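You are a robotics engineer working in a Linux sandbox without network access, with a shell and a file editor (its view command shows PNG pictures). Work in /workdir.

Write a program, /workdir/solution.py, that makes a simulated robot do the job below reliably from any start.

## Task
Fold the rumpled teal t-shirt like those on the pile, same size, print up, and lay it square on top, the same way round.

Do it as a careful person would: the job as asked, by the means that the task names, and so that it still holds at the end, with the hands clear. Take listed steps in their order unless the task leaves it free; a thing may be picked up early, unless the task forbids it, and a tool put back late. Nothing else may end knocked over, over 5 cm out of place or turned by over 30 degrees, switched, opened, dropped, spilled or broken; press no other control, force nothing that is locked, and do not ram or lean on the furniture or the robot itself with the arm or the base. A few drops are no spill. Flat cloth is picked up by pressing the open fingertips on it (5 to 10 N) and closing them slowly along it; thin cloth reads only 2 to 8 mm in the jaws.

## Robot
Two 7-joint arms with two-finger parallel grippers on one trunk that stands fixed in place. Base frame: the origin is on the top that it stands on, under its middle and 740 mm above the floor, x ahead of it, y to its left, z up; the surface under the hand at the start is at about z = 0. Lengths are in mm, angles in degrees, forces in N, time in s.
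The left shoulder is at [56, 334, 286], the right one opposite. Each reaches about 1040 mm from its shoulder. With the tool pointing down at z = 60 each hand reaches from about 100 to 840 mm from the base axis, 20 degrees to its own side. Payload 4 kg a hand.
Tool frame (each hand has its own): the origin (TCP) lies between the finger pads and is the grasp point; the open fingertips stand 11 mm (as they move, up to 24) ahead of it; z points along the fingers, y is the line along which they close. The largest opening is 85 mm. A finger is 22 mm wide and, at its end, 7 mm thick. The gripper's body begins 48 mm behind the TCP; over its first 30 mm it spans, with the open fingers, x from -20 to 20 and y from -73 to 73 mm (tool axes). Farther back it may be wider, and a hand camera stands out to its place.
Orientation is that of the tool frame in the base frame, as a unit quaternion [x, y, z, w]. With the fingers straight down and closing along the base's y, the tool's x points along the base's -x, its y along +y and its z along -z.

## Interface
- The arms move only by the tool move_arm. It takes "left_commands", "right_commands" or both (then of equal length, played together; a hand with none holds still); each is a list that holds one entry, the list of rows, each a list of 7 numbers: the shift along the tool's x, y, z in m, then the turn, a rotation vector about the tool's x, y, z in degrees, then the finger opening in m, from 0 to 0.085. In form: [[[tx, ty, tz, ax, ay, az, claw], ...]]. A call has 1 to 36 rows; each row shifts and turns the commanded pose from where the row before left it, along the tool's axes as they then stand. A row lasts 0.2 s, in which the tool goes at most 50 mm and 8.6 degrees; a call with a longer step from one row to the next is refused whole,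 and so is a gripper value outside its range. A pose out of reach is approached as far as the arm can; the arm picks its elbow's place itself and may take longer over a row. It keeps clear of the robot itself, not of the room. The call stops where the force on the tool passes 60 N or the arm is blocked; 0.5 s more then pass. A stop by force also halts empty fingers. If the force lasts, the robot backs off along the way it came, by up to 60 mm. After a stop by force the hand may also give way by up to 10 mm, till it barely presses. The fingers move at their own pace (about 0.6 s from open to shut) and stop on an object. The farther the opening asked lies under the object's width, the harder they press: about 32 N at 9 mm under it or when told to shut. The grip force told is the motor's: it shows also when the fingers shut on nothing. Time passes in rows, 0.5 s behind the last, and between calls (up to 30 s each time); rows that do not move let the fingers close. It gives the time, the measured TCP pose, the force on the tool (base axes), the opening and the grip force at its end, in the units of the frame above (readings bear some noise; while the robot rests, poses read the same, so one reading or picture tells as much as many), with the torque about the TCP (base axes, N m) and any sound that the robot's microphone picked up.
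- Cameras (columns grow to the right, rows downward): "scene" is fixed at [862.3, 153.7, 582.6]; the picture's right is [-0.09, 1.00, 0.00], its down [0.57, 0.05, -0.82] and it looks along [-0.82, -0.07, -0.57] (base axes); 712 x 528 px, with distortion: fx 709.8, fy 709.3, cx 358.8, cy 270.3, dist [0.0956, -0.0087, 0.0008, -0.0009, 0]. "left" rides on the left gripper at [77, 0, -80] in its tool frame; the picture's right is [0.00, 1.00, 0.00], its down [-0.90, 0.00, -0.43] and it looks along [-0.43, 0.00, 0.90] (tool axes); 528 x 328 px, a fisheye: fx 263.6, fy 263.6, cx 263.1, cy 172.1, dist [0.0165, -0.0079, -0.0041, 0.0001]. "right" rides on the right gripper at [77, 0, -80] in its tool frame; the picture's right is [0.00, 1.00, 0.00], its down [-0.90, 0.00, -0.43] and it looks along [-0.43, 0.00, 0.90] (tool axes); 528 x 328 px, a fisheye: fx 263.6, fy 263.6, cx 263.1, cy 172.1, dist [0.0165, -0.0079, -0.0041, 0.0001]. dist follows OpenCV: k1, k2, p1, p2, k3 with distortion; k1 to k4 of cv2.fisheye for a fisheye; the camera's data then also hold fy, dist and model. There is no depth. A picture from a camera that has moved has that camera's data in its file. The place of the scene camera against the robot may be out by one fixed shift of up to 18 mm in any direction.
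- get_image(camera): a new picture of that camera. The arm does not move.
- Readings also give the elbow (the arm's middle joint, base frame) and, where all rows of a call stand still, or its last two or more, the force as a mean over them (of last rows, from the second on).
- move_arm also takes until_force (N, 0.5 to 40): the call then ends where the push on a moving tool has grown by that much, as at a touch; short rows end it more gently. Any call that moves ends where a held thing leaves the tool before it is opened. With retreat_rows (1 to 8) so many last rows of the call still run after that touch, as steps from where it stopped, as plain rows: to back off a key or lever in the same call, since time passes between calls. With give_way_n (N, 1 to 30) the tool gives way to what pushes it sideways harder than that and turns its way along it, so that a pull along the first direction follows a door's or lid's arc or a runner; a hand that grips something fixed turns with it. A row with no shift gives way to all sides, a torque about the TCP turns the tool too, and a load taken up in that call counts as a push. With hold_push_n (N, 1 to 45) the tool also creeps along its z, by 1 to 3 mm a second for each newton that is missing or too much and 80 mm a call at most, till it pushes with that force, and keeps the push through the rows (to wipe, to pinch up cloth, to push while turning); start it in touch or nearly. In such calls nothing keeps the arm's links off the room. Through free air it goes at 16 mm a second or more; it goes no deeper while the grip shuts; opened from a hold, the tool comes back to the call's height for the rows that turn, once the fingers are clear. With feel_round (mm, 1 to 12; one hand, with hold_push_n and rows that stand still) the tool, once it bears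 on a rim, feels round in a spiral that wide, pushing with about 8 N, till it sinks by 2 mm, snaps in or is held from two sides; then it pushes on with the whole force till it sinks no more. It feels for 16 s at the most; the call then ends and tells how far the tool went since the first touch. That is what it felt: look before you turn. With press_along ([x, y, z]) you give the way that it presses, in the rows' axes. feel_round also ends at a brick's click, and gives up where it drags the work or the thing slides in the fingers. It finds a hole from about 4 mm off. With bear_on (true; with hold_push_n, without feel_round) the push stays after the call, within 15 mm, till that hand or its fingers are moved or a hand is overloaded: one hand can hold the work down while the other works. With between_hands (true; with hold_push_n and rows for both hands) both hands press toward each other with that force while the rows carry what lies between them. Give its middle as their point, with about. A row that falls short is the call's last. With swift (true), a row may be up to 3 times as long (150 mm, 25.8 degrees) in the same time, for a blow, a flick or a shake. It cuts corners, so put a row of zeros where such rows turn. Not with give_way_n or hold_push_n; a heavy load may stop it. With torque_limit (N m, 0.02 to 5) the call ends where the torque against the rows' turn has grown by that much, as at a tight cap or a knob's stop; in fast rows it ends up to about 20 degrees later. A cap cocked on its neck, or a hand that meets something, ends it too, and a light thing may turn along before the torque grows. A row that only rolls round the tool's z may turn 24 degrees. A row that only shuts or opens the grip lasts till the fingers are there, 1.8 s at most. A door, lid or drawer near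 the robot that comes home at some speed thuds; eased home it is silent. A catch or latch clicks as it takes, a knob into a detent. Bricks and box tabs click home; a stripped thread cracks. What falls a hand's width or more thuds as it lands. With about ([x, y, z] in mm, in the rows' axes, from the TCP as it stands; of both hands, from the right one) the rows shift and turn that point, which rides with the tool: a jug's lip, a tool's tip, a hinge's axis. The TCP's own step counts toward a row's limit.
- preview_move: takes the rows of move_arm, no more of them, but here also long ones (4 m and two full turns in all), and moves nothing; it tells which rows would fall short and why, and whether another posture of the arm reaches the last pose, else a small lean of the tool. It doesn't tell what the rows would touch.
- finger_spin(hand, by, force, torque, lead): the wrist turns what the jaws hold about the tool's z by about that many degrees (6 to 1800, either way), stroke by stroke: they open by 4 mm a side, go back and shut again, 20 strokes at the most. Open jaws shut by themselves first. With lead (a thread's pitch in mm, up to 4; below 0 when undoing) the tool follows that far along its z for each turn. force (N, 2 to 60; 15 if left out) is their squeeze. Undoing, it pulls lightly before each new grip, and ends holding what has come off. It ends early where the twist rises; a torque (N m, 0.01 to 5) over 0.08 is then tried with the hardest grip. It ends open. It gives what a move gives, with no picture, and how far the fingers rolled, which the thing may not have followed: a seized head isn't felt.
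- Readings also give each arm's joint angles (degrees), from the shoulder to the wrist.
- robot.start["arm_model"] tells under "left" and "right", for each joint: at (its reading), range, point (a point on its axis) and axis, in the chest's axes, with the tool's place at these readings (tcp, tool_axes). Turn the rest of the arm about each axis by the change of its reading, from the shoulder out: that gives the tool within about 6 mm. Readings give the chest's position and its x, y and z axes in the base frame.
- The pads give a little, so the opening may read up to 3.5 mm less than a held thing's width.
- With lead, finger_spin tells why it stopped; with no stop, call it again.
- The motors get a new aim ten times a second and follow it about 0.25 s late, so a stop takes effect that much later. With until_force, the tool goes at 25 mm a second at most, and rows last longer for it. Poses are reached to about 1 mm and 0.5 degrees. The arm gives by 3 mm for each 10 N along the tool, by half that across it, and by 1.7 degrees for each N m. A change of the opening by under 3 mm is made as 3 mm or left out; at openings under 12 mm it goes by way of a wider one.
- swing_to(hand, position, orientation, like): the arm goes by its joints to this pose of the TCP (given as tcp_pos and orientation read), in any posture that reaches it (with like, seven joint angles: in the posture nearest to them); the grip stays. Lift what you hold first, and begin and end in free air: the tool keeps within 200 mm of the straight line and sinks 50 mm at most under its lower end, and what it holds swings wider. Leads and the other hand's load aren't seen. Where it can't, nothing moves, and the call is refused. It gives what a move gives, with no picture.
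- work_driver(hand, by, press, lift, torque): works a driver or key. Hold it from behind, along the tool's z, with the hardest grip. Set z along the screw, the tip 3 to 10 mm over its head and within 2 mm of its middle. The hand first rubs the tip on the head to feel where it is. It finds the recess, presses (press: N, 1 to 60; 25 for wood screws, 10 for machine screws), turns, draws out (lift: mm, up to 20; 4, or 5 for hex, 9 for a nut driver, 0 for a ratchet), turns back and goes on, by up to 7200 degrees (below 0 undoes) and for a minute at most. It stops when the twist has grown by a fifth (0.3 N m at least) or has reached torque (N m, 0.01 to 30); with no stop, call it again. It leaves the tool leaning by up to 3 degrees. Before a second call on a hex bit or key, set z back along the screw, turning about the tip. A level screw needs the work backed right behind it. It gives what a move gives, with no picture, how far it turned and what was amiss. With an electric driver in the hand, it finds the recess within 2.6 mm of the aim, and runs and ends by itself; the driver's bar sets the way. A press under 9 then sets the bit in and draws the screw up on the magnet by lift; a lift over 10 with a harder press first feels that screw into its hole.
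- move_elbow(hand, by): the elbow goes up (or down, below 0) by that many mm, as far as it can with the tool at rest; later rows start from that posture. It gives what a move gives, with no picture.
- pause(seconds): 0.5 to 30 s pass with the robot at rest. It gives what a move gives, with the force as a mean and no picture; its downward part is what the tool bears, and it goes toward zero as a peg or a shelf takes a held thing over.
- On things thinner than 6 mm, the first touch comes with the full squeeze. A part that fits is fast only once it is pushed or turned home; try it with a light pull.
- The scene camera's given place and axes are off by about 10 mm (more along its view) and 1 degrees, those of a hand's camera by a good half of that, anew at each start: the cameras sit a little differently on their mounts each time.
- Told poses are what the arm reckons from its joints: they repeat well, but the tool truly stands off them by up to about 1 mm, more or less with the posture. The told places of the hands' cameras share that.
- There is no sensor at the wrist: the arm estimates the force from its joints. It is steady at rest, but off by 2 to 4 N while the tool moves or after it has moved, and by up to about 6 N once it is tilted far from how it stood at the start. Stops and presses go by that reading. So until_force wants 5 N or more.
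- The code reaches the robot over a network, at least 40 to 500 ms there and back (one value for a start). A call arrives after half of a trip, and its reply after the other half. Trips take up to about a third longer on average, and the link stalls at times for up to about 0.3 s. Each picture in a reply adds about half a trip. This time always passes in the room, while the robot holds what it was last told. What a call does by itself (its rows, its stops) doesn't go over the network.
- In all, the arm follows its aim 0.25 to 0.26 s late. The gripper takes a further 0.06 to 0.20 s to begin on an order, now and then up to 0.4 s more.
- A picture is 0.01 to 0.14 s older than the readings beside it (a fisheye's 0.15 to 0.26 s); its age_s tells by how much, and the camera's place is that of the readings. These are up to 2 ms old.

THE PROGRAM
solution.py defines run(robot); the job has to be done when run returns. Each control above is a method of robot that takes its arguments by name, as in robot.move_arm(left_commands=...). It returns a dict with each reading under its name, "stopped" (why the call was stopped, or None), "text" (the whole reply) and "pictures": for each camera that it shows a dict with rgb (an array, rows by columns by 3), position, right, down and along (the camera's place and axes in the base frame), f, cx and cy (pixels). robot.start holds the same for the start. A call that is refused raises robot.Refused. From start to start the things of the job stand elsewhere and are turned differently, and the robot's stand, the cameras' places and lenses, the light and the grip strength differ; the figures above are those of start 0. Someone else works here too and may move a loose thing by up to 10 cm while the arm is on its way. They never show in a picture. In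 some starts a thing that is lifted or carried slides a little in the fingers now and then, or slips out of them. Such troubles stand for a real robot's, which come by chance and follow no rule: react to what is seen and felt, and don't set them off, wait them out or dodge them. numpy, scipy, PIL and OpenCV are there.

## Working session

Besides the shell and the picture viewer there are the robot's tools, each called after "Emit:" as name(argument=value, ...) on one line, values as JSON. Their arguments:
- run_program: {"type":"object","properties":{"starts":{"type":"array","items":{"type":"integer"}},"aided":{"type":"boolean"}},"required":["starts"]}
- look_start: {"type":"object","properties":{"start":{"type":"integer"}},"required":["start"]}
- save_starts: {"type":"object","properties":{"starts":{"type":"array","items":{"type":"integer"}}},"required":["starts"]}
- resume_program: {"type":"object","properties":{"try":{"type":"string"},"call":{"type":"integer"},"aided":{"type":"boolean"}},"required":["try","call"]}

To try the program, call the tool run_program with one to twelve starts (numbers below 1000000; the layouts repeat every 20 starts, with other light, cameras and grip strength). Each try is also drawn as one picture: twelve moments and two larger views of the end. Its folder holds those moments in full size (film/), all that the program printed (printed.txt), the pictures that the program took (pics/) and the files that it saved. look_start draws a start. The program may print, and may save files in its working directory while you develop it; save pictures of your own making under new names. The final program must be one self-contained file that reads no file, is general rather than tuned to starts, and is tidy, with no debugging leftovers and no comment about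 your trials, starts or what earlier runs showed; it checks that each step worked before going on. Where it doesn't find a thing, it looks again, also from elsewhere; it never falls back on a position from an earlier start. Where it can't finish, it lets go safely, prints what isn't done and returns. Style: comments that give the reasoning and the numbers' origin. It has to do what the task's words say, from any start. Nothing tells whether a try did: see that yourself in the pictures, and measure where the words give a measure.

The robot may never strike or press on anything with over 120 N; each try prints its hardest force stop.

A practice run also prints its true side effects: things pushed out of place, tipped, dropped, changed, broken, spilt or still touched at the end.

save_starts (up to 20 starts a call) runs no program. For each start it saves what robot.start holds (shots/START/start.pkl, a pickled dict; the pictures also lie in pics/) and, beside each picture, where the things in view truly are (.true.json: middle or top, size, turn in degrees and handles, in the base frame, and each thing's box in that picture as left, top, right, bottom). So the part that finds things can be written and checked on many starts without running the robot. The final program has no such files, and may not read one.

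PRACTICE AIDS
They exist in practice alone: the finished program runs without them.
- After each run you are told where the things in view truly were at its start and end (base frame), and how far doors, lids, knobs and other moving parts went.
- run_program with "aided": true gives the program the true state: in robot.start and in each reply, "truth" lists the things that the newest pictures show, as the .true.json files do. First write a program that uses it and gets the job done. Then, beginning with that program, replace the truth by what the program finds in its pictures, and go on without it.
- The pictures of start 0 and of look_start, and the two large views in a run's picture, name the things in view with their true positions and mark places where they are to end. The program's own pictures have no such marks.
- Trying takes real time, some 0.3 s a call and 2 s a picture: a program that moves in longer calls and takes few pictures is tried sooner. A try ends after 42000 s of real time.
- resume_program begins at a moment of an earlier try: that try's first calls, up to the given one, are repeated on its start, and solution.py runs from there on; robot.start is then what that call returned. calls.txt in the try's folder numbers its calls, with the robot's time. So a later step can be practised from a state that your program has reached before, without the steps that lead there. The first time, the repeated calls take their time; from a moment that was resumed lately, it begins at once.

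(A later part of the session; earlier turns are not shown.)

```bash
cd /workdir && sed -n 1,420p solution.py
```

```text
"""Fold a rumpled t-shirt like those on the pile and lay it on top of them."""
import itertools
from dataclasses import dataclass, replace

import cv2
import numpy as np
from scipy import ndimage, optimize, spatial
from scipy.spatial.transform import Rotation

HANDS = ("left", "right")
SIDE = {"left": 1, "right": -1}
OTHER = {"left": "right", "right": "left"}
UP = np.array([0.0, 0.0, 1.0])


class Hopeless(Exception):
    """The job can't be finished."""


class Trouble(Exception):
    """A step did not come off."""


class Missed(Trouble):
    """A step did not begin: the cloth lies much as it did."""


class Lost(Trouble):
    """The shirt is not to be seen on the table."""


class Askew(Trouble):
    """The shirt lies on the pile, but not well enough."""


# What the arithmetic raises on an outline that is too odd to be measured.
GARBLED = (ValueError, IndexError, cv2.error, spatial.QhullError)


def norm(v):
    return np.sqrt((np.asarray(v) ** 2).sum(-1))


def dot(a, b):
    return (a * b).sum(-1)


def unit(v):
    return v / np.maximum(norm(v), 1e-9)[..., None]


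def toward(degrees):
    return np.stack([np.cos(np.radians(degrees)), np.sin(np.radians(degrees))], -1)


def bearing(v):
    return np.degrees(np.arctan2(v[..., 1], v[..., 0]))


def wrap(degrees, period=360.0):
    return (degrees + period / 2) % period - period / 2


def left_of(v):
    return np.stack([-v[..., 1], v[..., 0]], -1)


def at(xy, z):
    xy = np.asarray(xy, float)[..., :2]
    return np.concatenate([xy, np.broadcast_to(z, xy.shape[:-1])[..., None]], -1)


def excess(v):
    return np.maximum(v, 0.0)


@dataclass
class Place:
    """A frame on the table: 'along' runs toward the heading, 'across' to the left of that."""
    origin: np.ndarray
    heading: float

    def world(self, points):
        points, way = np.asarray(points, float), toward(self.heading)
        return self.origin + points[..., :1] * way + points[..., 1:2] * left_of(way)

    def local(self, xy):
        offset, way = np.asarray(xy, float)[..., :2] - self.origin, toward(self.heading)
        return np.stack([dot(offset, way), dot(offset, left_of(way))], -1)


@dataclass
class Box(Place):
    """A folded shirt or a pile of them, about its middle, heading from the fold to the collar."""
    length: float
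    width: float
    top: float

    def corners(self, margin=0.0):
        return self.world(np.array([(1, 1), (-1, 1), (-1, -1), (1, -1)]) * (self.length / 2 + margin, self.width / 2 + margin))

    def distance(self, xy):
        over = np.abs(self.local(xy)) - (self.length / 2, self.width / 2)
        return norm(excess(over)) + np.minimum(over.max(-1), 0)


# ---------------------------------------------------------------- the robot's body

# From the arm model: where the arms stand, then shoulder height, upper arm, forearm, and wrist to TCP.
FOOT = {"left": np.array([60.0, 330.0]), "right": np.array([60.0, -330.0])}
SHOULDER_Z, UPPER_ARM, FOREARM, HAND = 286.0, 421.0, 314.0, 310.0
# Shut fingertips stand this far ahead of the TCP; they are 22 mm wide.
FINGERTIP, FINGER_HALF_WIDTH = 24.3, 11.0
# Balls (x, y, z in tool axes, radius) round fingers, knuckles, body, plug, camera, wrist module and wrist.
HULL = np.array([(0, 22, -8, 20), (0, -22, -8, 20), (0, 35, -60, 26), (0, -35, -60, 26), (0, 0, -110, 46),
                 (-42, 0, -122, 20), (77, 0, -85, 26), (50, 0, -165, 46), (0, 0, -175, 50), (0, 0, -240, 52), (0, 0, -310, 62)], float)
# Three more balls lie along the forearm, up to the elbow, and two along the upper arm.
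RADII = np.concatenate([HULL[:, 3], [60, 62, 70, 65, 62]])
# The arms' columns and the foot of the mast between them: (place, height, the berth that the robot keeps from it with each ball).
BERTHS = np.array([20, 20, 22, 22, 36, 30, 20] + [36] * 9)
POSTS, POST_RADIUS = [(FOOT["left"], 340.0, BERTHS), (FOOT["right"], 340.0, BERTHS), (np.zeros(2), 130.0, 6.0)], 52.0


def tool_axes(heading, lean):
    """The tool's axes, as columns. heading: the side on which its camera rides; lean: the level
    direction in which the fingers point, as long as their angle from the plumb line. Takes arrays."""
    angle = np.radians(norm(lean))
    z = at(np.radians(lean) * np.sinc(angle / np.pi)[..., None], -np.cos(angle))
    level = at(toward(heading), 0.0)
    x = level - (dot(level, z) / (1 - z[..., 2]))[..., None] * (z - UP)
    return np.stack([x, np.cross(z, x), z], -1)


@dataclass
class Pose:
    p: np.ndarray
    heading: float
    lean: np.ndarray
    gap: float

    def axes(self):
        return tool_axes(self.heading, self.lean)

    def posture(self, hand):
        return Posture(hand, self.p, self.heading, self.axes())

    def blend(self, other, s):
        return Pose(self.p + (other.p - self.p) * s, self.heading + (other.heading - self.heading) * s,
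                    self.lean + (other.lean - self.lean) * s, self.gap + (other.gap - self.gap) * s)

    def moved(self, shift, gap=None):
        return replace(self, p=self.p + shift, gap=self.gap if gap is None else gap)

    def opened(self, gap, toward_moving):
        """These shut jaws opened so that one fingertip stays in its place, and the other goes off in about that direction."""
        axes = self.axes()
        line = at(unit(axes[:2, 1]) * np.sign(axes[:2, 1] @ toward_moving[:2]), 0.0)
        return self.moved(line * gap / 2 + axes[:, 2] * setback(gap), gap)


# An idle hand waits high up on its own side, or ahead of its column.
PARKED, AHEAD = ({h: Pose(at(FOOT[h] + 340 * toward(angle * SIDE[h]), 380.0), angle * SIDE[h], np.zeros(2), 85.0) for h in HANDS}
                 for angle in (80.0, 10.0))


def setback(gap):
    """By how much the fingertips draw back as the jaws open: they swing on links of 57 mm."""
    return 56.9 - np.sqrt(57.15 ** 2 - (gap / 2 - 5.4) ** 2)


def tcp_for(tip, axes):
    """The TCP at which the shut fingertips are over the point tip, with their lower corner at its height."""
    return tip - FINGERTIP * axes[..., 2] + UP * FINGER_HALF_WIDTH * np.abs(axes[..., 2, :1])


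class Posture:
    """How an arm stands, elbow up, with its tool in the given pose. Takes arrays."""

    def __init__(self, hand, p, heading, axes):
        self.hand = hand
        shoulder, fingers = at(FOOT[hand], SHOULDER_Z), axes[..., 2]
        wrist = p - HAND * fingers
        span = wrist - shoulder
        self.stretch, self.radius, azimuth = norm(span), norm(span[..., :2]), bearing(span)
        crook = np.arccos(np.clip((self.stretch ** 2 - UPPER_ARM ** 2 - FOREARM ** 2) / (2 * UPPER_ARM * FOREARM), -1, 1))
        tilt = np.arctan2(self.radius, span[..., 2]) - np.arctan2(FOREARM * np.sin(crook), UPPER_ARM + FOREARM * np.cos(crook))
        outward, sideways = toward(azimuth), at(toward(azimuth + 90), 0.0)
        elbow = shoulder + UPPER_ARM * at(outward * np.sin(tilt)[..., None], np.cos(tilt))
        forearm = unit(wrist - elbow)
        hinge = unit(np.cross(forearm, fingers))
        self.bend = np.degrees(np.arccos(np.clip(dot(forearm, fingers), -1, 1)))
        self.twist = np.degrees(np.arctan2(dot(fingers, sideways), dot(fingers, np.cross(sideways, forearm))))
        roll = np.degrees(np.arctan2(dot(axes[..., 0], hinge), dot(axes[..., 0], np.cross(fingers, hinge))))
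        # The heading counts whole turns, so that a way on which the last joint would wind up shows as such.
        self.roll = heading - azimuth + wrap(roll - heading + azimuth)
        self.plane = azimuth, np.degrees(tilt), np.degrees(crook)
        links = [wrist + (elbow - wrist) * s for s in (1 / 3, 2 / 3, 1)] + [shoulder + (elbow - shoulder) * s for s in (2 / 3, 1 / 3)]
        self.balls = np.concatenate([p[..., None, :] + HULL[:, :3] @ np.swapaxes(axes, -1, -2), np.stack(links, -2)], -2)

    def joints(self):
        (azimuth, tilt, crook), side = self.plane, SIDE[self.hand]
        return [float(q) for q in (-side * azimuth, tilt, 0, crook, side * self.twist, self.bend, -side * wrap(self.roll))]

    def faults(self, table):
        """By how many mm or degrees the pose breaks each of its limits. The elbow's range allows a stretch of
        244 to 735 mm, the wrist bends 117 degrees and rolls 175; a straight wrist, or one over the shoulder,
        makes other joints whirl. The margins allow for the elbow's wandering off the top."""
        balls, hull = self.balls, len(HULL)
        overlaps = [RADII[2:] + 8 - balls[..., 2:, 2], RADII + 12 - table.over_pile(balls), RADII + 25 - table.over_fixtures(balls)]
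        for place, height, berth in POSTS:
            gap = np.hypot(norm(balls[..., :2] - place), excess(balls[..., 2] - height + POST_RADIUS))
            overlaps.append((RADII + POST_RADIUS + berth - gap)[..., :hull if place is FOOT[self.hand] else None])
        # The mast leans back by 1 in 4, and no arm can get round behind it.
        ahead = balls[..., 0] + 8 + (balls[..., 2] - 100) / 4
        overlaps.append(RADII + 34 - np.hypot(excess(ahead), balls[..., 1]) + 0.3 * excess(-ahead))
        limits = [262 - self.stretch, np.maximum((self.stretch - 716) / 4, self.stretch - 725), 150 - self.radius, 18 - self.bend, 2 * (self.bend - 108),
                  np.abs(self.roll) - 152, np.abs(self.twist) - 70, norm(excess(np.concatenate(overlaps, -1)))]
        return excess(np.stack(limits, -1))

    def clash(self, other):
        """By how many mm the two arms come too near each other."""
        apart = np.sqrt(excess(dot(self.balls, self.balls)[..., :, None] + dot(other.balls, other.balls)[..., None, :]
                               - 2 * self.balls @ np.swapaxes(other.balls, -1, -2)))
        # Where the elbows will be is less sure than where the hands will.
        link = np.arange(len(RADII)) >= len(HULL)
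        return np.sqrt((excess(RADII[:, None] + RADII + 12 + 22 * (link[:, None] | link) - apart) ** 2).sum((-1, -2)))


class Arms:
    """Sends poses to the arms and keeps track of what each was last told."""

    def __init__(self, robot):
        self.robot, self.now, self.aim = robot, robot.start, {}
        for h in HANDS:
            self.sync(h, min(85.0, self.width(h)))

    def width(self, h):
        return self.now[h + "_gripper_width"]

    def sync(self, h, gap):
        axes = Rotation.from_quat(self.now[h + "_orientation"]).as_matrix()
        lean = unit(axes[:2, 2]) * np.degrees(np.arccos(np.clip(-axes[2, 2], -1, 1)))
        upright = Rotation.from_rotvec([-lean[1], lean[0], 0], degrees=True).as_matrix() @ axes
        near = self.aim[h].heading if h in self.aim else 0.0
        self.aim[h] = Pose(np.array(self.now[h + "_tcp_pos"], float), near + wrap(bearing(upright[:, 0]) - near), lean, gap)

    def chains(self, ways, pace=47.0, turn=8.0):
        """The ways (hand: poses) cut into steps that fit a row, both hands in time."""
        chains = {h: [self.aim[h]] for h in ways}
        for keys in zip(*ways.values()):
            legs = [(chains[h], chains[h][-1], key) for h, key in zip(ways, keys)]
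            count = int(np.ceil(max(max(norm(b.p - a.p) / pace, (abs(b.heading - a.heading) + norm(b.lean - a.lean)) / turn, 0.5)
                                    for _, a, b in legs)))
            for chain, a, b in legs:
                chain += [a.blend(b, (i + 1) / count) for i in range(count)]
        return chains

    @staticmethod
    def rows(chains, first=0):
        def row(a, b):
            back = a.axes().T
            spin = Rotation.from_matrix(back @ b.axes()).as_rotvec(degrees=True)
            return [float(v) for v in (*(back @ (b.p - a.p) / 1000), *spin, np.clip(b.gap, 0, 85) / 1000)]
        return {h + "_commands": [[row(a, b) for a, b in zip(chain[first:first + 36], chain[first + 1:])]]
                for h, chain in chains.items()}

    def can_play(self, ways):
        reply = self.robot.preview_move(**self.rows(self.chains(ways, pace=1000.0, turn=60.0)))
        return "every row is in reach" in reply["text"]

    def play(self, ways, pace=47.0, pressing=False):
        """Go through the poses. False if the move was cut short."""
        chains = self.chains(ways, pace)
        count = len(next(iter(chains.values()))) - 1
        for first in range(0, count, 36):
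            self.now = self.robot.move_arm(**self.rows(chains, first))
            short = bool(self.now["stopped"]) or "out of reach" in self.now["text"]
            for h, chain in chains.items():
                self.aim[h] = chain[min(first + 36, count)]
                # A hand that presses stands off its aim, and the next rows count from the aim.
                if short or not pressing:
                    self.sync(h, self.aim[h].gap)
            if short:
                return False
        return True

    def touch_down(self, hands, depth):
        """Sink by so much at most, till a hand presses lightly."""
        self.now = self.robot.move_arm(**self.rows(self.chains({h: [self.aim[h].moved(-UP * depth)] for h in hands}, pace=1.5)), until_force=5.0)
        for h in hands:
            self.sync(h, self.aim[h].gap)

    def swing_one(self, h, pose):
        """Go to the pose by the joints, and with the elbow up. False if no way is found."""
        try:
            self.now = self.robot.swing_to(hand=h, position=pose.p.tolist(), like=pose.posture(h).joints(),
                                           orientation=Rotation.from_matrix(pose.axes()).as_quat().tolist())
        except self.robot.Refused:
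            return False
        self.aim[h] = replace(pose, gap=self.aim[h].gap)
        self.sync(h, self.aim[h].gap)
        # An arm that halts before the robot's own body has touched nothing, and may find another way from there.
        if self.now["stopped"] and "robot's body" not in self.now["text"]:
            raise Trouble(f"the {h} arm was stopped on its way")
        return norm(self.aim[h].p - pose.p) < 15

    def swing(self, poses):
        """Take both hands to these poses, one after the other. False if no way is found."""
        # The hand whose goal is farther from the other arm goes first, and so makes way.
        order = sorted(HANDS, key=lambda h: -norm(poses[h].posture(h).balls[:, None] - self.aim[OTHER[h]].posture(OTHER[h]).balls).min())
        for hands in (order, order[::-1]):
            if all(self.swing_one(h, poses[h]) for h in hands):
                return True
        # A swing keeps near the straight line and wide of the other arm. So go round by the front, stop short, and close in by rows.
        short = {h: poses[h].moved(at(70 * unit(poses[h].p - poses[OTHER[h]].p), 40.0)) for h in HANDS}
        for hands in (order, order[::-1]):
            for h in hands:
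                self.swing_one(h, AHEAD[h])
            if all(self.swing_one(h, short[h]) for h in hands):
                return self.play({h: [replace(poses[h], gap=self.aim[h].gap)] for h in HANDS})
        return False


# ---------------------------------------------------------------- pictures

class Grid:
    """A map of the table top: columns run along x, rows along y."""

    def __init__(self, low, high, step):
        self.low, self.step = np.array(low, float), step
        xs, ys = (np.arange(a, b, step) for a, b in zip(low, high))
        self.xy = np.stack(np.meshgrid(xs, ys), -1)
        self.shape = self.xy.shape[:2]

    @classmethod
    def round(cls, middle, reach, step):
        return cls(middle - reach, middle + reach, step)

    def place(self, cells):
        return self.low + np.asarray(cells, float) * self.step

    def cell(self, xy):
        return (np.asarray(xy, float) - self.low) / self.step

    def read(self, image, xy):
        c = self.cell(xy)
        return ndimage.map_coordinates(image, [c[..., 1].ravel(), c[..., 0].ravel()], order=1,
                                       mode="nearest").reshape(c.shape[:-1])

    def paint(self, polygon):
        mask = np.zeros(self.shape, np.uint8)
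        cv2.fillPoly(mask, [np.round(self.cell(polygon) * 16).astype(np.int32)], 1, shift=4)
        return mask > 0

    def depth(self, mask):
        """Distance to the mask's border in mm, below zero outside it."""
        inner, outer = (cv2.distanceTransform(m.astype(np.uint8), cv2.DIST_L2, cv2.DIST_MASK_PRECISE)
                        for m in (mask, ~mask))
        return np.where(mask, inner - 0.5, 0.5 - outer) * self.step


class View:
    """A picture from a hand's fisheye. mount: that camera's true shift (mm) and turn
    (degrees) against its told place, in its own axes."""

    def __init__(self, hand, picture, mount):
        self.hand, self.picture, self.mount = hand, picture, mount
        # Exposure differs from picture to picture, so the table's hue is taken from each.
        rgb = picture["rgb"].astype(np.float32)
        hues = greenness(rgb)[(greenness(rgb) < -0.08) & (rgb[..., 0] > 80) & (rgb[..., 2] < 0.55 * rgb[..., 0])]
        self.wood_hue = np.median(hues) if len(hues) else -0.2

    def is_wood(self, rgb):
        return (greenness(rgb) < 0.6 * self.wood_hue) & (rgb[..., 0] > 60) & (rgb[..., 2] < 0.55 * rgb[..., 0])

    def frame(self, mount=None):
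        mount = self.mount if mount is None else mount
        axes = np.column_stack([self.picture[k] for k in ("right", "down", "along")])
        return self.picture["position"] + axes @ mount[:3], axes @ Rotation.from_rotvec(mount[3:], degrees=True).as_matrix()

    def pixels(self, points):
        origin, axes = self.frame()
        pic, local = self.picture, (points - origin) @ axes
        radius = np.hypot(local[..., 0], local[..., 1]) + 1e-9
        angle = np.arctan2(radius, local[..., 2])
        scale = angle * np.polyval([*pic["dist"][::-1], 1], angle ** 2) / radius
        u, v = pic["cx"] + pic["f"] * scale * local[..., 0], pic["cy"] + pic["fy"] * scale * local[..., 1]
        height, width = pic["rgb"].shape[:2]
        # Past 1.05 rad the lens's rim darkens the picture.
        return u, v, (angle < 1.05) & (u > 1) & (u < width - 2) & (v > 1) & (v < height - 2)

    def flatten(self, grid, z=0.0):
        """The picture as it lies on the level z, and which cells it shows."""
        u, v, shown = self.pixels(np.dstack([grid.xy, np.full(grid.shape, z)]))
        rgb = cv2.remap(self.picture["rgb"].astype(np.float32), u.astype(np.float32), v.astype(np.float32), cv2.INTER_LINEAR)
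        return rgb, shown

    def rays(self, points):
        """Directions to base-frame points, in the camera's axes."""
        origin, axes = self.frame()
        return (points - origin) @ axes

    def land(self, rays, z=0.0, mount=None):
        origin, axes = self.frame(mount)
        way = rays @ axes.T
        return origin[:2] + way[..., :2] * ((z - origin[2]) / way[..., 2:])


def greenness(rgb):
    """About +0.2 on the teal cloth, -0.25 on the wood and 0 on all that is grey, in any light."""
    return (rgb[..., 1] - rgb[..., 0]) / (rgb.sum(-1) + 30)


def is_cloth(rgb):
    return (greenness(rgb) > 0.05) & (rgb[..., 2] > 1.05 * rgb[..., 0]) & (rgb[..., 1] > 25)


def disc(radius):
    return cv2.getStructuringElement(cv2.MORPH_ELLIPSE, (2 * radius + 1, 2 * radius + 1))
```

```bash
cd /workdir && sed -n 420,830p solution.py
```

```text
def grow(mask, cells):
    """The mask grown by so many cells, or shrunk if that is below zero."""
    change = cv2.dilate if cells > 0 else cv2.erode
    return change(mask.astype(np.uint8), disc(abs(int(cells)))) > 0


def patches(mask):
    """The mask's connected parts, largest first."""
    count, labels, stats, _ = cv2.connectedComponentsWithStats(mask.astype(np.uint8), connectivity=4)
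    return [labels == k for k in sorted(range(1, count), key=lambda k: -stats[k, cv2.CC_STAT_AREA])[:12]]


def grain_matches(views, grid):
    """Pairs of spots of wood grain that two views share: (view, view, place, place, weight)."""
    half, slack = 14, 10
    grains, clear = [], []
    for view in views:
        rgb, shown = view.flatten(grid)
        light = np.log(rgb[..., 1] + 10)
        grains.append(cv2.GaussianBlur(light, (0, 0), 1.0) - cv2.GaussianBlur(light, (0, 0), 5))
        near = np.linalg.norm(grid.xy - view.frame()[0][:2], axis=-1) < view.frame()[0][2]
        whole = grow(grow(view.is_wood(rgb), 1), -1) & shown & near
        clear.append(cv2.erode(whole.astype(np.uint8), np.ones((2 * half + 13,) * 2), borderValue=0) > 0)
    edge = half + slack
    for a, b in itertools.combinations(range(len(views)), 2):
        spots = np.argwhere((clear[a] & clear[b])[edge:-edge:20, edge:-edge:20]) * 20 + edge
        for r, c in spots[::1 + len(spots) // 60]:
            score = cv2.matchTemplate(grains[b][r - edge:r + edge + 1, c - edge:c + edge + 1],
                                      grains[a][r - half:r + half + 1, c - half:c + half + 1], cv2.TM_CCOEFF_NORMED)
            _, best, _, (i, j) = cv2.minMaxLoc(score)
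            if best < 0.7 or not (0 < i < 2 * slack and 0 < j < 2 * slack):
                continue
            # Along the grain the peak is flat, so its curvature weighs each direction.
            s = score[j - 1:j + 2, i - 1:i + 2].astype(float)
            cross = (s[2, 2] + s[0, 0] - s[0, 2] - s[2, 0]) / 4
            curve = -np.array([[s[1, 0] - 2 * s[1, 1] + s[1, 2], cross], [cross, s[0, 1] - 2 * s[1, 1] + s[2, 1]]])
            if np.linalg.eigvalsh(curve)[0] > 0.004:
                shift = np.linalg.solve(curve, [(s[1, 2] - s[1, 0]) / 2, (s[2, 1] - s[0, 1]) / 2]) + (i - slack, j - slack)
                yield a, b, grid.place((c, r)), grid.place(np.add((c, r), shift)), np.linalg.cholesky(curve / 0.1).T


def calibrate(views, mounts, grid):
    """Find how the hand cameras truly sit, so that all views agree on the wood's grain."""
    found = list(grain_matches(views, grid))
    if len(found) < 30:
        return None
    first, second, here, there, weight = (np.array(part) for part in zip(*found))
    sights = [(k, which, pick, views[k].rays(np.column_stack([spots[pick], np.zeros(pick.sum())])))
              for which, (index, spots) in enumerate(((first, here), (second, there)))
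              for k in range(len(views)) for pick in [index == k] if pick.any()]
    # The mounts are said to be off by some 6 mm and 0.6 degrees.
    spread = np.tile([4, 4, 4, 0.4, 0.4, 0.4], 2)

    def misfit(x):
        landed = np.zeros((2, len(found), 2))
        for k, which, pick, rays in sights:
            landed[which, pick] = views[k].land(rays, mount=x.reshape(2, 6)[HANDS.index(views[k].hand)])
        return np.concatenate([np.einsum("nij,nj->ni", weight, landed[0] - landed[1]).ravel(), x / spread])

    best = optimize.least_squares(misfit, np.concatenate([mounts[h] for h in HANDS]), loss="soft_l1", x_scale=spread)
    for h, mount in zip(HANDS, best.x.reshape(2, 6)):
        mounts[h][:] = mount
    return float(np.median(np.abs(best.fun)))


# ---------------------------------------------------------------- planning a move

# The hands come from this far above the cloth and leave to as far above it: a swing may sink by 50 mm.
HOVER = 160.0
# A tool's lean and twist are chosen at this many points: over the pinch, at it, on the way, at the release, over it.
KNOTS = 7


@dataclass
class Grip:
    """What one pair of fingertips is to do with the cloth."""
    way: np.ndarray      # their path, from the pinch to the release
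    out: np.ndarray      # at each point of it, the bearing in which the held edge faces
    slack: float = 10.0  # by how many degrees the jaws may sit askew on that edge without harm
    skew: float = 60.0   # and at the most: a hand far out can only lean if its jaws close across the arm
    rest: int = 0        # the point at which hanging cloth is given time to stop swinging, if any
    gap: float = 32.0    # how far the jaws open; with 0 the fingertips only press on the cloth
    loose: float = 1.0   # what share of that they open at the release; the less, the more they back off as they rise
    wipe: float = 24.0   # how far they stroke on after it
    cant: float = 0.0    # degrees by which the outer fingertip stands lower than the inner one at the pinch
    wring: float = 60.0  # by how many degrees the jaws may roll on the way, which wrings the cloth in them

    def onward(self):
        return at(unit((self.way[-1] - self.way[-2])[:2]), 0.0)

    def stations(self):
        """All that the middle of the jaws passes: over the pinch, open at it, the way, the end of the wipe, over that."""
        opened = self.way[0] + at(toward(self.out[0]), 0.0) * self.gap / 2
        wiped = self.way[-1] + self.onward() * (self.loose * self.gap / 2 + self.wipe)
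        return np.vstack([opened + UP * HOVER, opened, self.way, wiped, wiped + UP * HOVER - self.onward() * 50 * (1 - self.loose)])


class Plan:
    """How the hands lean and twist along their ways so that they keep all limits and are otherwise as
    upright and as square to the cloth as may be. turns: quarter turns from each edge's bearing to the camera."""

    def __init__(self, grips, turns, table):
        self.grips, self.turns, self.table = grips, turns, table
        count = len(next(iter(grips.values())).way)
        places = np.concatenate([[0, 1], np.linspace(1, KNOTS - 2, count), [KNOTS - 2, KNOTS - 1]])
        self.spread = excess(1 - np.abs(places[:, None] - np.arange(KNOTS)))
        size = len(grips) * KNOTS * 3
        probes = np.vstack([np.zeros(size), 0.05 * np.eye(size)])

        def slopes(x):
            r = self.misfits(x + probes)[0]
            return (r[1:] - r[0]).T / 0.05

        fit = optimize.least_squares(lambda x: self.misfits(x[None])[0][0], np.zeros(size), slopes,
                                     x_scale=10.0, ftol=0.004, max_nfev=45)
        self.cost, self.fault = fit.cost, float(self.misfits(fit.x[None])[1].max())
        # The shut jaws' poses at all stations, and at those of the way alone.
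        self.poses = {h: [Pose(*pose, 0.0) for pose in zip(p[0], heading[0], lean[0])]
                      for h, _, _, p, heading, lean, _ in self.tools(fit.x[None])}
        self.ways = {h: poses[2:-2] for h, poses in self.poses.items()}

    def tools(self, x):
        for h, knots in zip(self.grips, np.moveaxis(x.reshape(len(x), -1, KNOTS, 3), 1, 0)):
            grip, values = self.grips[h], self.spread @ knots
            heading = np.pad(grip.out, 2, "edge") + 90 * self.turns[h] + values[..., 0]
            lean = values[..., 1:] - self.spread[:, :2].sum(1)[:, None] * toward(grip.out[0]) * grip.cant
            axes = tool_axes(heading, lean)
            yield h, grip, knots, tcp_for(grip.stations(), axes), heading, lean, axes

    def misfits(self, x):
        wishes, faults, postures = [], [], []
        for h, grip, knots, p, heading, lean, axes in self.tools(x):
            postures.append(Posture(h, p, heading, axes))
            faults.append(postures[-1].faults(self.table).reshape(len(x), -1))
            # Both fingertips must reach the cloth at the pinch; a lean about the line between them does no harm up to 30 degrees.
            line = axes[:, 1, :, 1]
            cant = np.degrees(line[:, 2]) * np.sign(line[:, :2] @ toward(grip.out[0])) + grip.cant
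            cant, nods = cant if grip.gap else cant / 7, np.degrees(axes[:, 1:-2:3, 2, 0])
            faults.append(excess(np.stack([3 * (np.abs(cant) - 4), 2 * (np.abs(nods[:, 0]) - 30), np.abs(knots[:, 1, 0]) - grip.skew,
                                           norm(knots[:, -2, 1:]) - 55], -1)))
            wishes += [knots[..., 0] / [60, grip.slack, 45, 45, 45, 2 * grip.slack, 60], cant[:, None] / 3, (nods - nods[:, :1]) / grip.wring,
                       (knots[..., 1:] / np.array([50, 20, 50, 50, 50, 22, 50])[:, None]).reshape(len(x), -1),
                       np.diff(knots, axis=1).reshape(len(x), -1) / 30]
        if len(postures) == 1:
            postures.append(PARKED[OTHER[h]].posture(OTHER[h]))
        faults.append(postures[0].clash(postures[1]))
        faults = np.concatenate(faults, -1)
        return np.concatenate([faults / 2, *wishes], -1), faults


def awkwardness(hand, xy):
    """A quick guess at how hard it is for a hand to work at table height there, in mm."""
    own, mast, other = (norm(xy - place) for place in (FOOT[hand], np.zeros(2), FOOT[OTHER[hand]]))
    behind = excess(60 - xy[..., 0]) * np.where(SIDE[hand] * xy[..., 1] < 330, 1, 0.2)
    return excess(290 - own) + excess(own - 700) + 2 * excess(150 - mast) + 2 * excess(170 - other) + 2 * behind


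def pair_awkwardness(a, b):
    """The same for the left hand at a and the right hand at b: the arms should not cross."""
    crossed = excess(wrap(np.abs(wrap(bearing(a - b) - 90))) - 100) * 5
    return awkwardness("left", a) + awkwardness("right", b) + crossed


def plan_moves(choices, table, tolerance=4.0):
    """The sound plans for the choices, each a grip for one hand or both, best first.
    A fault of up to tolerance, in mm or degrees, is left to the margins of the limits."""
    plans = []
    for grips in choices:
        ways = {h: grip.way[:, :2] for h, grip in grips.items()}
        low = np.all([grip.way[:, 2] < 50 for grip in grips.values()], 0)
        guess = pair_awkwardness(ways["left"], ways["right"]) if len(grips) == 2 else awkwardness(*next(iter(ways.items())))
        if guess[low].max() > 400 or any(h in ways and norm(ways[h][0] - spot) < 20 for h, spot in table.shunned):
            continue
        options = []
        for h, grip in grips.items():
            roll = grip.out - bearing(ways[h] - FOOT[h])
            options.append([k for k in range(-9, 10, 2) if abs(roll[0] + 90 * k) < 160 + grip.skew
                            and np.abs(roll + 90 * k).max() < 230])
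        plans += [Plan(grips, dict(zip(grips, turns)), table) for turns in itertools.product(*options)]
    return sorted((plan for plan in plans if plan.fault < tolerance), key=lambda plan: plan.cost)


def either_hand(grips):
    return [dict(zip(hands, grips)) for hands in itertools.permutations(HANDS, len(grips))]


# ---------------------------------------------------------------- the shirt's outline

# Half the outline of the shirt lying flat, in mm along it from the hem and across from its middle:
# hem corner, armpit, the cuff's two corners, shoulder, the collar's side, back of the neck.
HALF_OUTLINE = np.array([(0, 0), (0, 155), (246, 157), (238, 197), (311, 250), (380, 135), (422, 53), (413, 0)], float)
OUTLINE = np.vstack([HALF_OUTLINE[:-1] * (1, -1), HALF_OUTLINE[:0:-1]])
HEM_CORNER, SLEEVE_TIP, LENGTH = HALF_OUTLINE[1], HALF_OUTLINE[4], 422.0
# The inner finger is set down this far inside an edge: enough for a firm hold, little enough to lie flat again.
INSET = 24.0
SIDE_INSETS = np.array([(-4, -INSET), (15, -INSET)])


def trace(polygon, step):
    """Evenly spaced points round a counter-clockwise polygon, and the outward direction at each."""
    loop = np.vstack([polygon, polygon[:1]])
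    run = np.concatenate([[0], np.cumsum(norm(np.diff(loop, axis=0)))])

    def sample(shift):
        return np.stack([np.interp(np.arange(0, run[-1], step) + shift, run, c, period=run[-1]) for c in loop.T], -1)
    return sample(0), -left_of(unit(sample(10) - sample(-10)))


class Cloth:
    """The shirt as it is seen lying on the table."""

    def __init__(self, sight, mask):
        self.sight, self.grid, self.mask = sight, sight.grid, mask
        self.points, self.ink = self.grid.xy[mask], self.grid.xy[mask & sight.ink]
        self.middle, self.area = self.points.mean(0), len(self.points) * self.grid.step ** 2
        border = max(cv2.findContours(mask.astype(np.uint8), cv2.RETR_EXTERNAL, cv2.CHAIN_APPROX_NONE)[0], key=len)
        border = self.grid.place(border[:, 0])
        border = ndimage.gaussian_filter1d(border[::-1], 1.5, axis=0, mode="wrap")
        self.edge, self.normal = trace(border, 3.0)
        # The border runs through the outermost cells' middles.
        self.edge += self.normal * self.grid.step / 2
        self.tree = spatial.cKDTree(np.column_stack([self.edge, 22 * self.normal]))

    def ends(self):
        """The two points of the outline that lie farthest apart."""
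        apart = norm(self.edge[:, None] - self.edge)
        return self.edge[list(np.unravel_index(np.argmax(apart), apart.shape))]

    def outermost(self, way, near=None, within=60.0):
        """The outline's point that lies farthest in that direction, of those near a place."""
        edge = self.edge if near is None else self.edge[norm(self.edge - near) < max(within, norm(self.edge - near).min() + 10)]
        return edge[np.argmax(edge @ way)]

    def within(self, spot):
        """The nearest place where a finger is wholly on the cloth."""
        inner = self.grid.xy[grow(self.mask, -round(FINGER_HALF_WIDTH / self.grid.step))]
        return inner[np.argmin(norm(inner - spot))] if len(inner) else spot

    def run(self, spot, way):
        """How far the cloth goes on from that spot in that direction."""
        steps = np.arange(0.0, 600, 2)
        return steps[np.argmin(self.grid.read(self.mask * 1.0, spot + steps[:, None] * way) > 0.5)]

    def bite(self, corner, misses):
        """Where to pinch that corner, farther in after pinches that came up empty, and the bearing in which it points."""
        inward = unit(self.points[norm(self.points - corner) < 45].mean(0) - corner)
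        return self.within(corner + inward * (INSET + 8 * min(misses, 2))), float(bearing(-inward))

    def askew(self, facing):
        """By how many degrees the straight edge that faces about that way is turned off it."""
        off = wrap(bearing(self.normal) - facing)
        edge = self.edge[np.abs(off) < 25]
        if len(edge) < 20:
            return 45.0
        along, across = Place(self.middle, facing).local(edge).T
        return -np.degrees(np.arctan(np.polyfit(across, along, 1)[0]))

    def fit(self, outline):
        """Where a shape lies of which at least a part shows in the outline. Best first."""
        points, normals = trace(outline, 10.0)
        centre, grid, guesses = points.mean(0), Grid.round(self.middle, 300, 10.0), []
        for heading in range(0, 360, 4):
            # Each pair of points that face the same way votes for a place.
            turn = Place(np.zeros(2), heading)
            i, j = np.nonzero(turn.world(normals) @ self.normal[::2].T > 0.97)
            votes = np.histogram2d(*grid.cell(self.edge[::2][j] - turn.world(points - centre)[i]).T, np.arange(61) - 0.5)[0]
            votes = ndimage.gaussian_filter(votes, 1.0)
            for cell in np.argwhere((votes == ndimage.maximum_filter(votes, 7)) & (votes > 0.7 * votes.max())):
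                guesses.append((votes[tuple(cell)], Place(grid.place(cell) - turn.world(centre), heading)))
        chosen = []
        for _, guess in sorted(guesses, key=lambda guess: -guess[0]):
            if len(chosen) < 24 and not any(abs(wrap(guess.heading - c.heading)) < 9 and norm(guess.world(centre) - c.world(centre)) < 30
                                            for c in chosen):
                chosen.append(guess)
        return sorted((Fit(self, outline, guess) for guess in chosen), key=lambda fit: -fit.score)


class Fit:
    """A shape laid over the cloth's outline, starting from a guess, and how well it agrees."""

    def __init__(self, cloth, outline, place):
        self.cloth = cloth
        points, normals = trace(outline, 6.0)
        for reach in (25, 20, 16, 13, 12, 12):
            here, facing = place.world(points), Place(np.zeros(2), place.heading).world(normals)
            apart, nearest = cloth.tree.query(np.column_stack([here, 22 * facing]))
            agrees = np.exp(-(apart / reach) ** 2)
            pivot = here.mean(0)
            slopes = np.column_stack([facing, dot(left_of(here - pivot), facing) / 200])
            weighted = slopes.T * agrees
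            step = np.linalg.solve(weighted @ slopes + 0.5 * np.eye(3), weighted @ dot(cloth.edge[nearest] - here, facing))
            turn = np.degrees(step[2] / 200)
            place = Place(Place(pivot + step[:2], turn).world(place.origin - pivot), place.heading + turn)
        self.place = place
        inside = cloth.grid.paint(place.world(outline))
        cell = cloth.grid.step ** 2
        self.stray = (cloth.mask & ~grow(inside, round(10 / cloth.grid.step))).sum() * cell
        self.missing = (~cloth.mask & grow(inside, -round(10 / cloth.grid.step))).sum() * cell
        # The length of outline that agrees; cloth outside the shape counts against it.
        self.score = 6.0 * agrees.sum() - self.stray / 40

    def corner(self, spot, facing, within=60.0):
        """The cloth's outermost point near that spot of the shape and in that direction, both in the shape's frame."""
        return self.place.local(self.cloth.outermost(Place(np.zeros(2), self.place.heading).world(facing), self.place.world(spot), within))

    def side_corners(self, side):
        return np.array([self.corner(SLEEVE_TIP * (1, side), (0.15, side), 90.0), self.corner(HEM_CORNER * (1, side), (-1, side))])

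    def side_misfits(self, side):
        """How far the sleeve's tip and the hem's corner on that side are from where they belong."""
        return norm(self.side_corners(side) - np.array([SLEEVE_TIP, HEM_CORNER]) * (1, side))

    def side_picks(self, side):
        """Where to pinch those two."""
        return np.array([self.cloth.within(pick) for pick in self.place.world(self.side_corners(side) + SIDE_INSETS * (1, side))])

    def end(self, across, way):
        """How far along the cloth ends on that line, toward the collar (way 1) or the hem (-1)."""
        local = self.place.local(self.cloth.edge)
        return local[np.argmax(way * local[:, 0] - 10 * excess(np.abs(local[:, 1] - across) - 5)), 0]

    def span(self, along):
        """From where to where across the cloth goes on that line."""
        local = self.place.local(self.cloth.edge)
        off = 10 * excess(np.abs(local[:, 0] - along) - 5)
        return np.array([local[np.argmax(way * local[:, 1] - off), 1] for way in (-1, 1)])

    def ridges(self, flaps):
        """How much of the flat shirt's body, beside those flaps, is lighter or darker than its surroundings by over
        4 percent, as slopes are; the middle of the worst ridge; and the direction across that."""
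        grid, bands = self.cloth.grid, []

        def blur(image, mm):
            return cv2.GaussianBlur(image * 1.0, (0, 0), mm / grid.step)

        for view in self.cloth.sight.views:
            rgb, shown = view.flatten(grid, 4.0)
            part = grow(is_cloth(rgb) & shown, -5) & self.cloth.mask
            fine, wide = (blur(np.log(rgb[..., 1] + 1) * part, mm) / (blur(part, mm) + 1e-6) for mm in (7, 30))
            bands.append(np.ma.array(fine - wide, mask=~part))
        band = np.ma.median(np.ma.stack(bands), 0).filled(0)
        # The sleeves' seams are dark too, and are left out.
        body = grid.paint(self.place.world([(15, -135), (230, -135), (260, -105), (385, -95), (385, 95), (260, 105), (230, 135), (15, 135)]))
        for flap in flaps:
            body &= ~grow(grid.paint(self.place.world(flap)), round(22 / grid.step))
        down, right = (slope * (body & grow(self.cloth.mask, -7)) for slope in np.gradient(band))
        # Squared as complex numbers, the slopes on a ridge's two flanks add up.
        grain = blur(right ** 2 - down ** 2, 30) + 2j * blur(right * down, 30)
        worst = np.unravel_index(np.argmax(np.abs(grain)), grid.shape)
        return (np.abs(band) > 0.04)[body].sum() * grid.step ** 2, grid.xy[worst], np.degrees(np.angle(grain[worst])) / 2


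# ---------------------------------------------------------------- what lies on the table

class Sight:
    """What several views agree on at the level z. A thing that stands higher covers different
    ground in each of them, so a cell is bare if any view shows wood there. hidden: a box to see past."""

    def __init__(self, views, grid, z, hidden=None):
        self.views, self.grid = views, grid
        self.wood, self.seen, teal = (np.zeros(grid.shape, bool) for _ in range(3))
        self.inks = []
        near = round(6 / grid.step)
        for view in views:
            rgb, shown = view.flatten(grid, z)
            if hidden is not None:
                block = np.vstack([at(hidden.corners(14), level) for level in (0.0, hidden.top + 4)])
                shadow = view.land(view.rays(block), z)
                shown &= ~grid.paint(shadow[spatial.ConvexHull(shadow).vertices])
            green, cloth = greenness(rgb), grow(grow(is_cloth(rgb) & shown, -1), 1)
            # The blurred border is cut half way between the two colours.
            bare = shown & (green < -0.03) & grow(grow(view.is_wood(rgb), -1), near + 1)
            whole = ndimage.binary_fill_holes(grow(grow(cloth, 2 * near), -2 * near)) & ~bare
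            ink = np.zeros(grid.shape, bool)
            if cloth.any():
                ink = grow(whole, -near) & (green < 0.5 * np.median(green[cloth])) & (rgb[..., 0] > 1.3 * np.median(rgb[cloth, 0]))
            self.wood |= bare
            self.seen |= bare | grow(whole, 1)
            teal |= whole
            self.inks.append(ink)
        self.cloth = ndimage.binary_fill_holes(grow(teal, 1) & ~self.wood)
        self.ink = np.any(self.inks, 0) & self.cloth

    def pieces(self, least):
        """The pieces of cloth that cover at least so many square mm, largest first."""
        return [piece for piece in patches(grow(grow(self.cloth, -1), 1)) if piece.sum() * self.grid.step ** 2 > least]


def box_round(points, top=0.0):
    middle, (a, b), angle = cv2.minAreaRect(points.astype(np.float32))
    return Box(np.array(middle), angle + 90 * (b > a), max(a, b), min(a, b), top)


def print_level(views, middle):
    """The height at which the views agree on the print round that place, and how well they do (0 to 1)."""
    grid = Grid.round(middle, 170, 2.5)

    def agreement(z):
        inks = [ndimage.gaussian_filter(ink.astype(float), 1.0).ravel() for ink in Sight(views, grid, z).inks if ink.sum() > 150]
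        if len(inks) < 2:
            return 0.0
        inks = unit(np.array(inks))
        return float((inks @ inks.T)[np.triu_indices(len(inks), 1)].mean())

    rough = max(np.arange(0.0, 150, 10), key=agreement)
    return max((agreement(z), z) for z in rough + np.arange(-8, 9, 2))[::-1]


def folded_shirt(views, middle, top=None):
```

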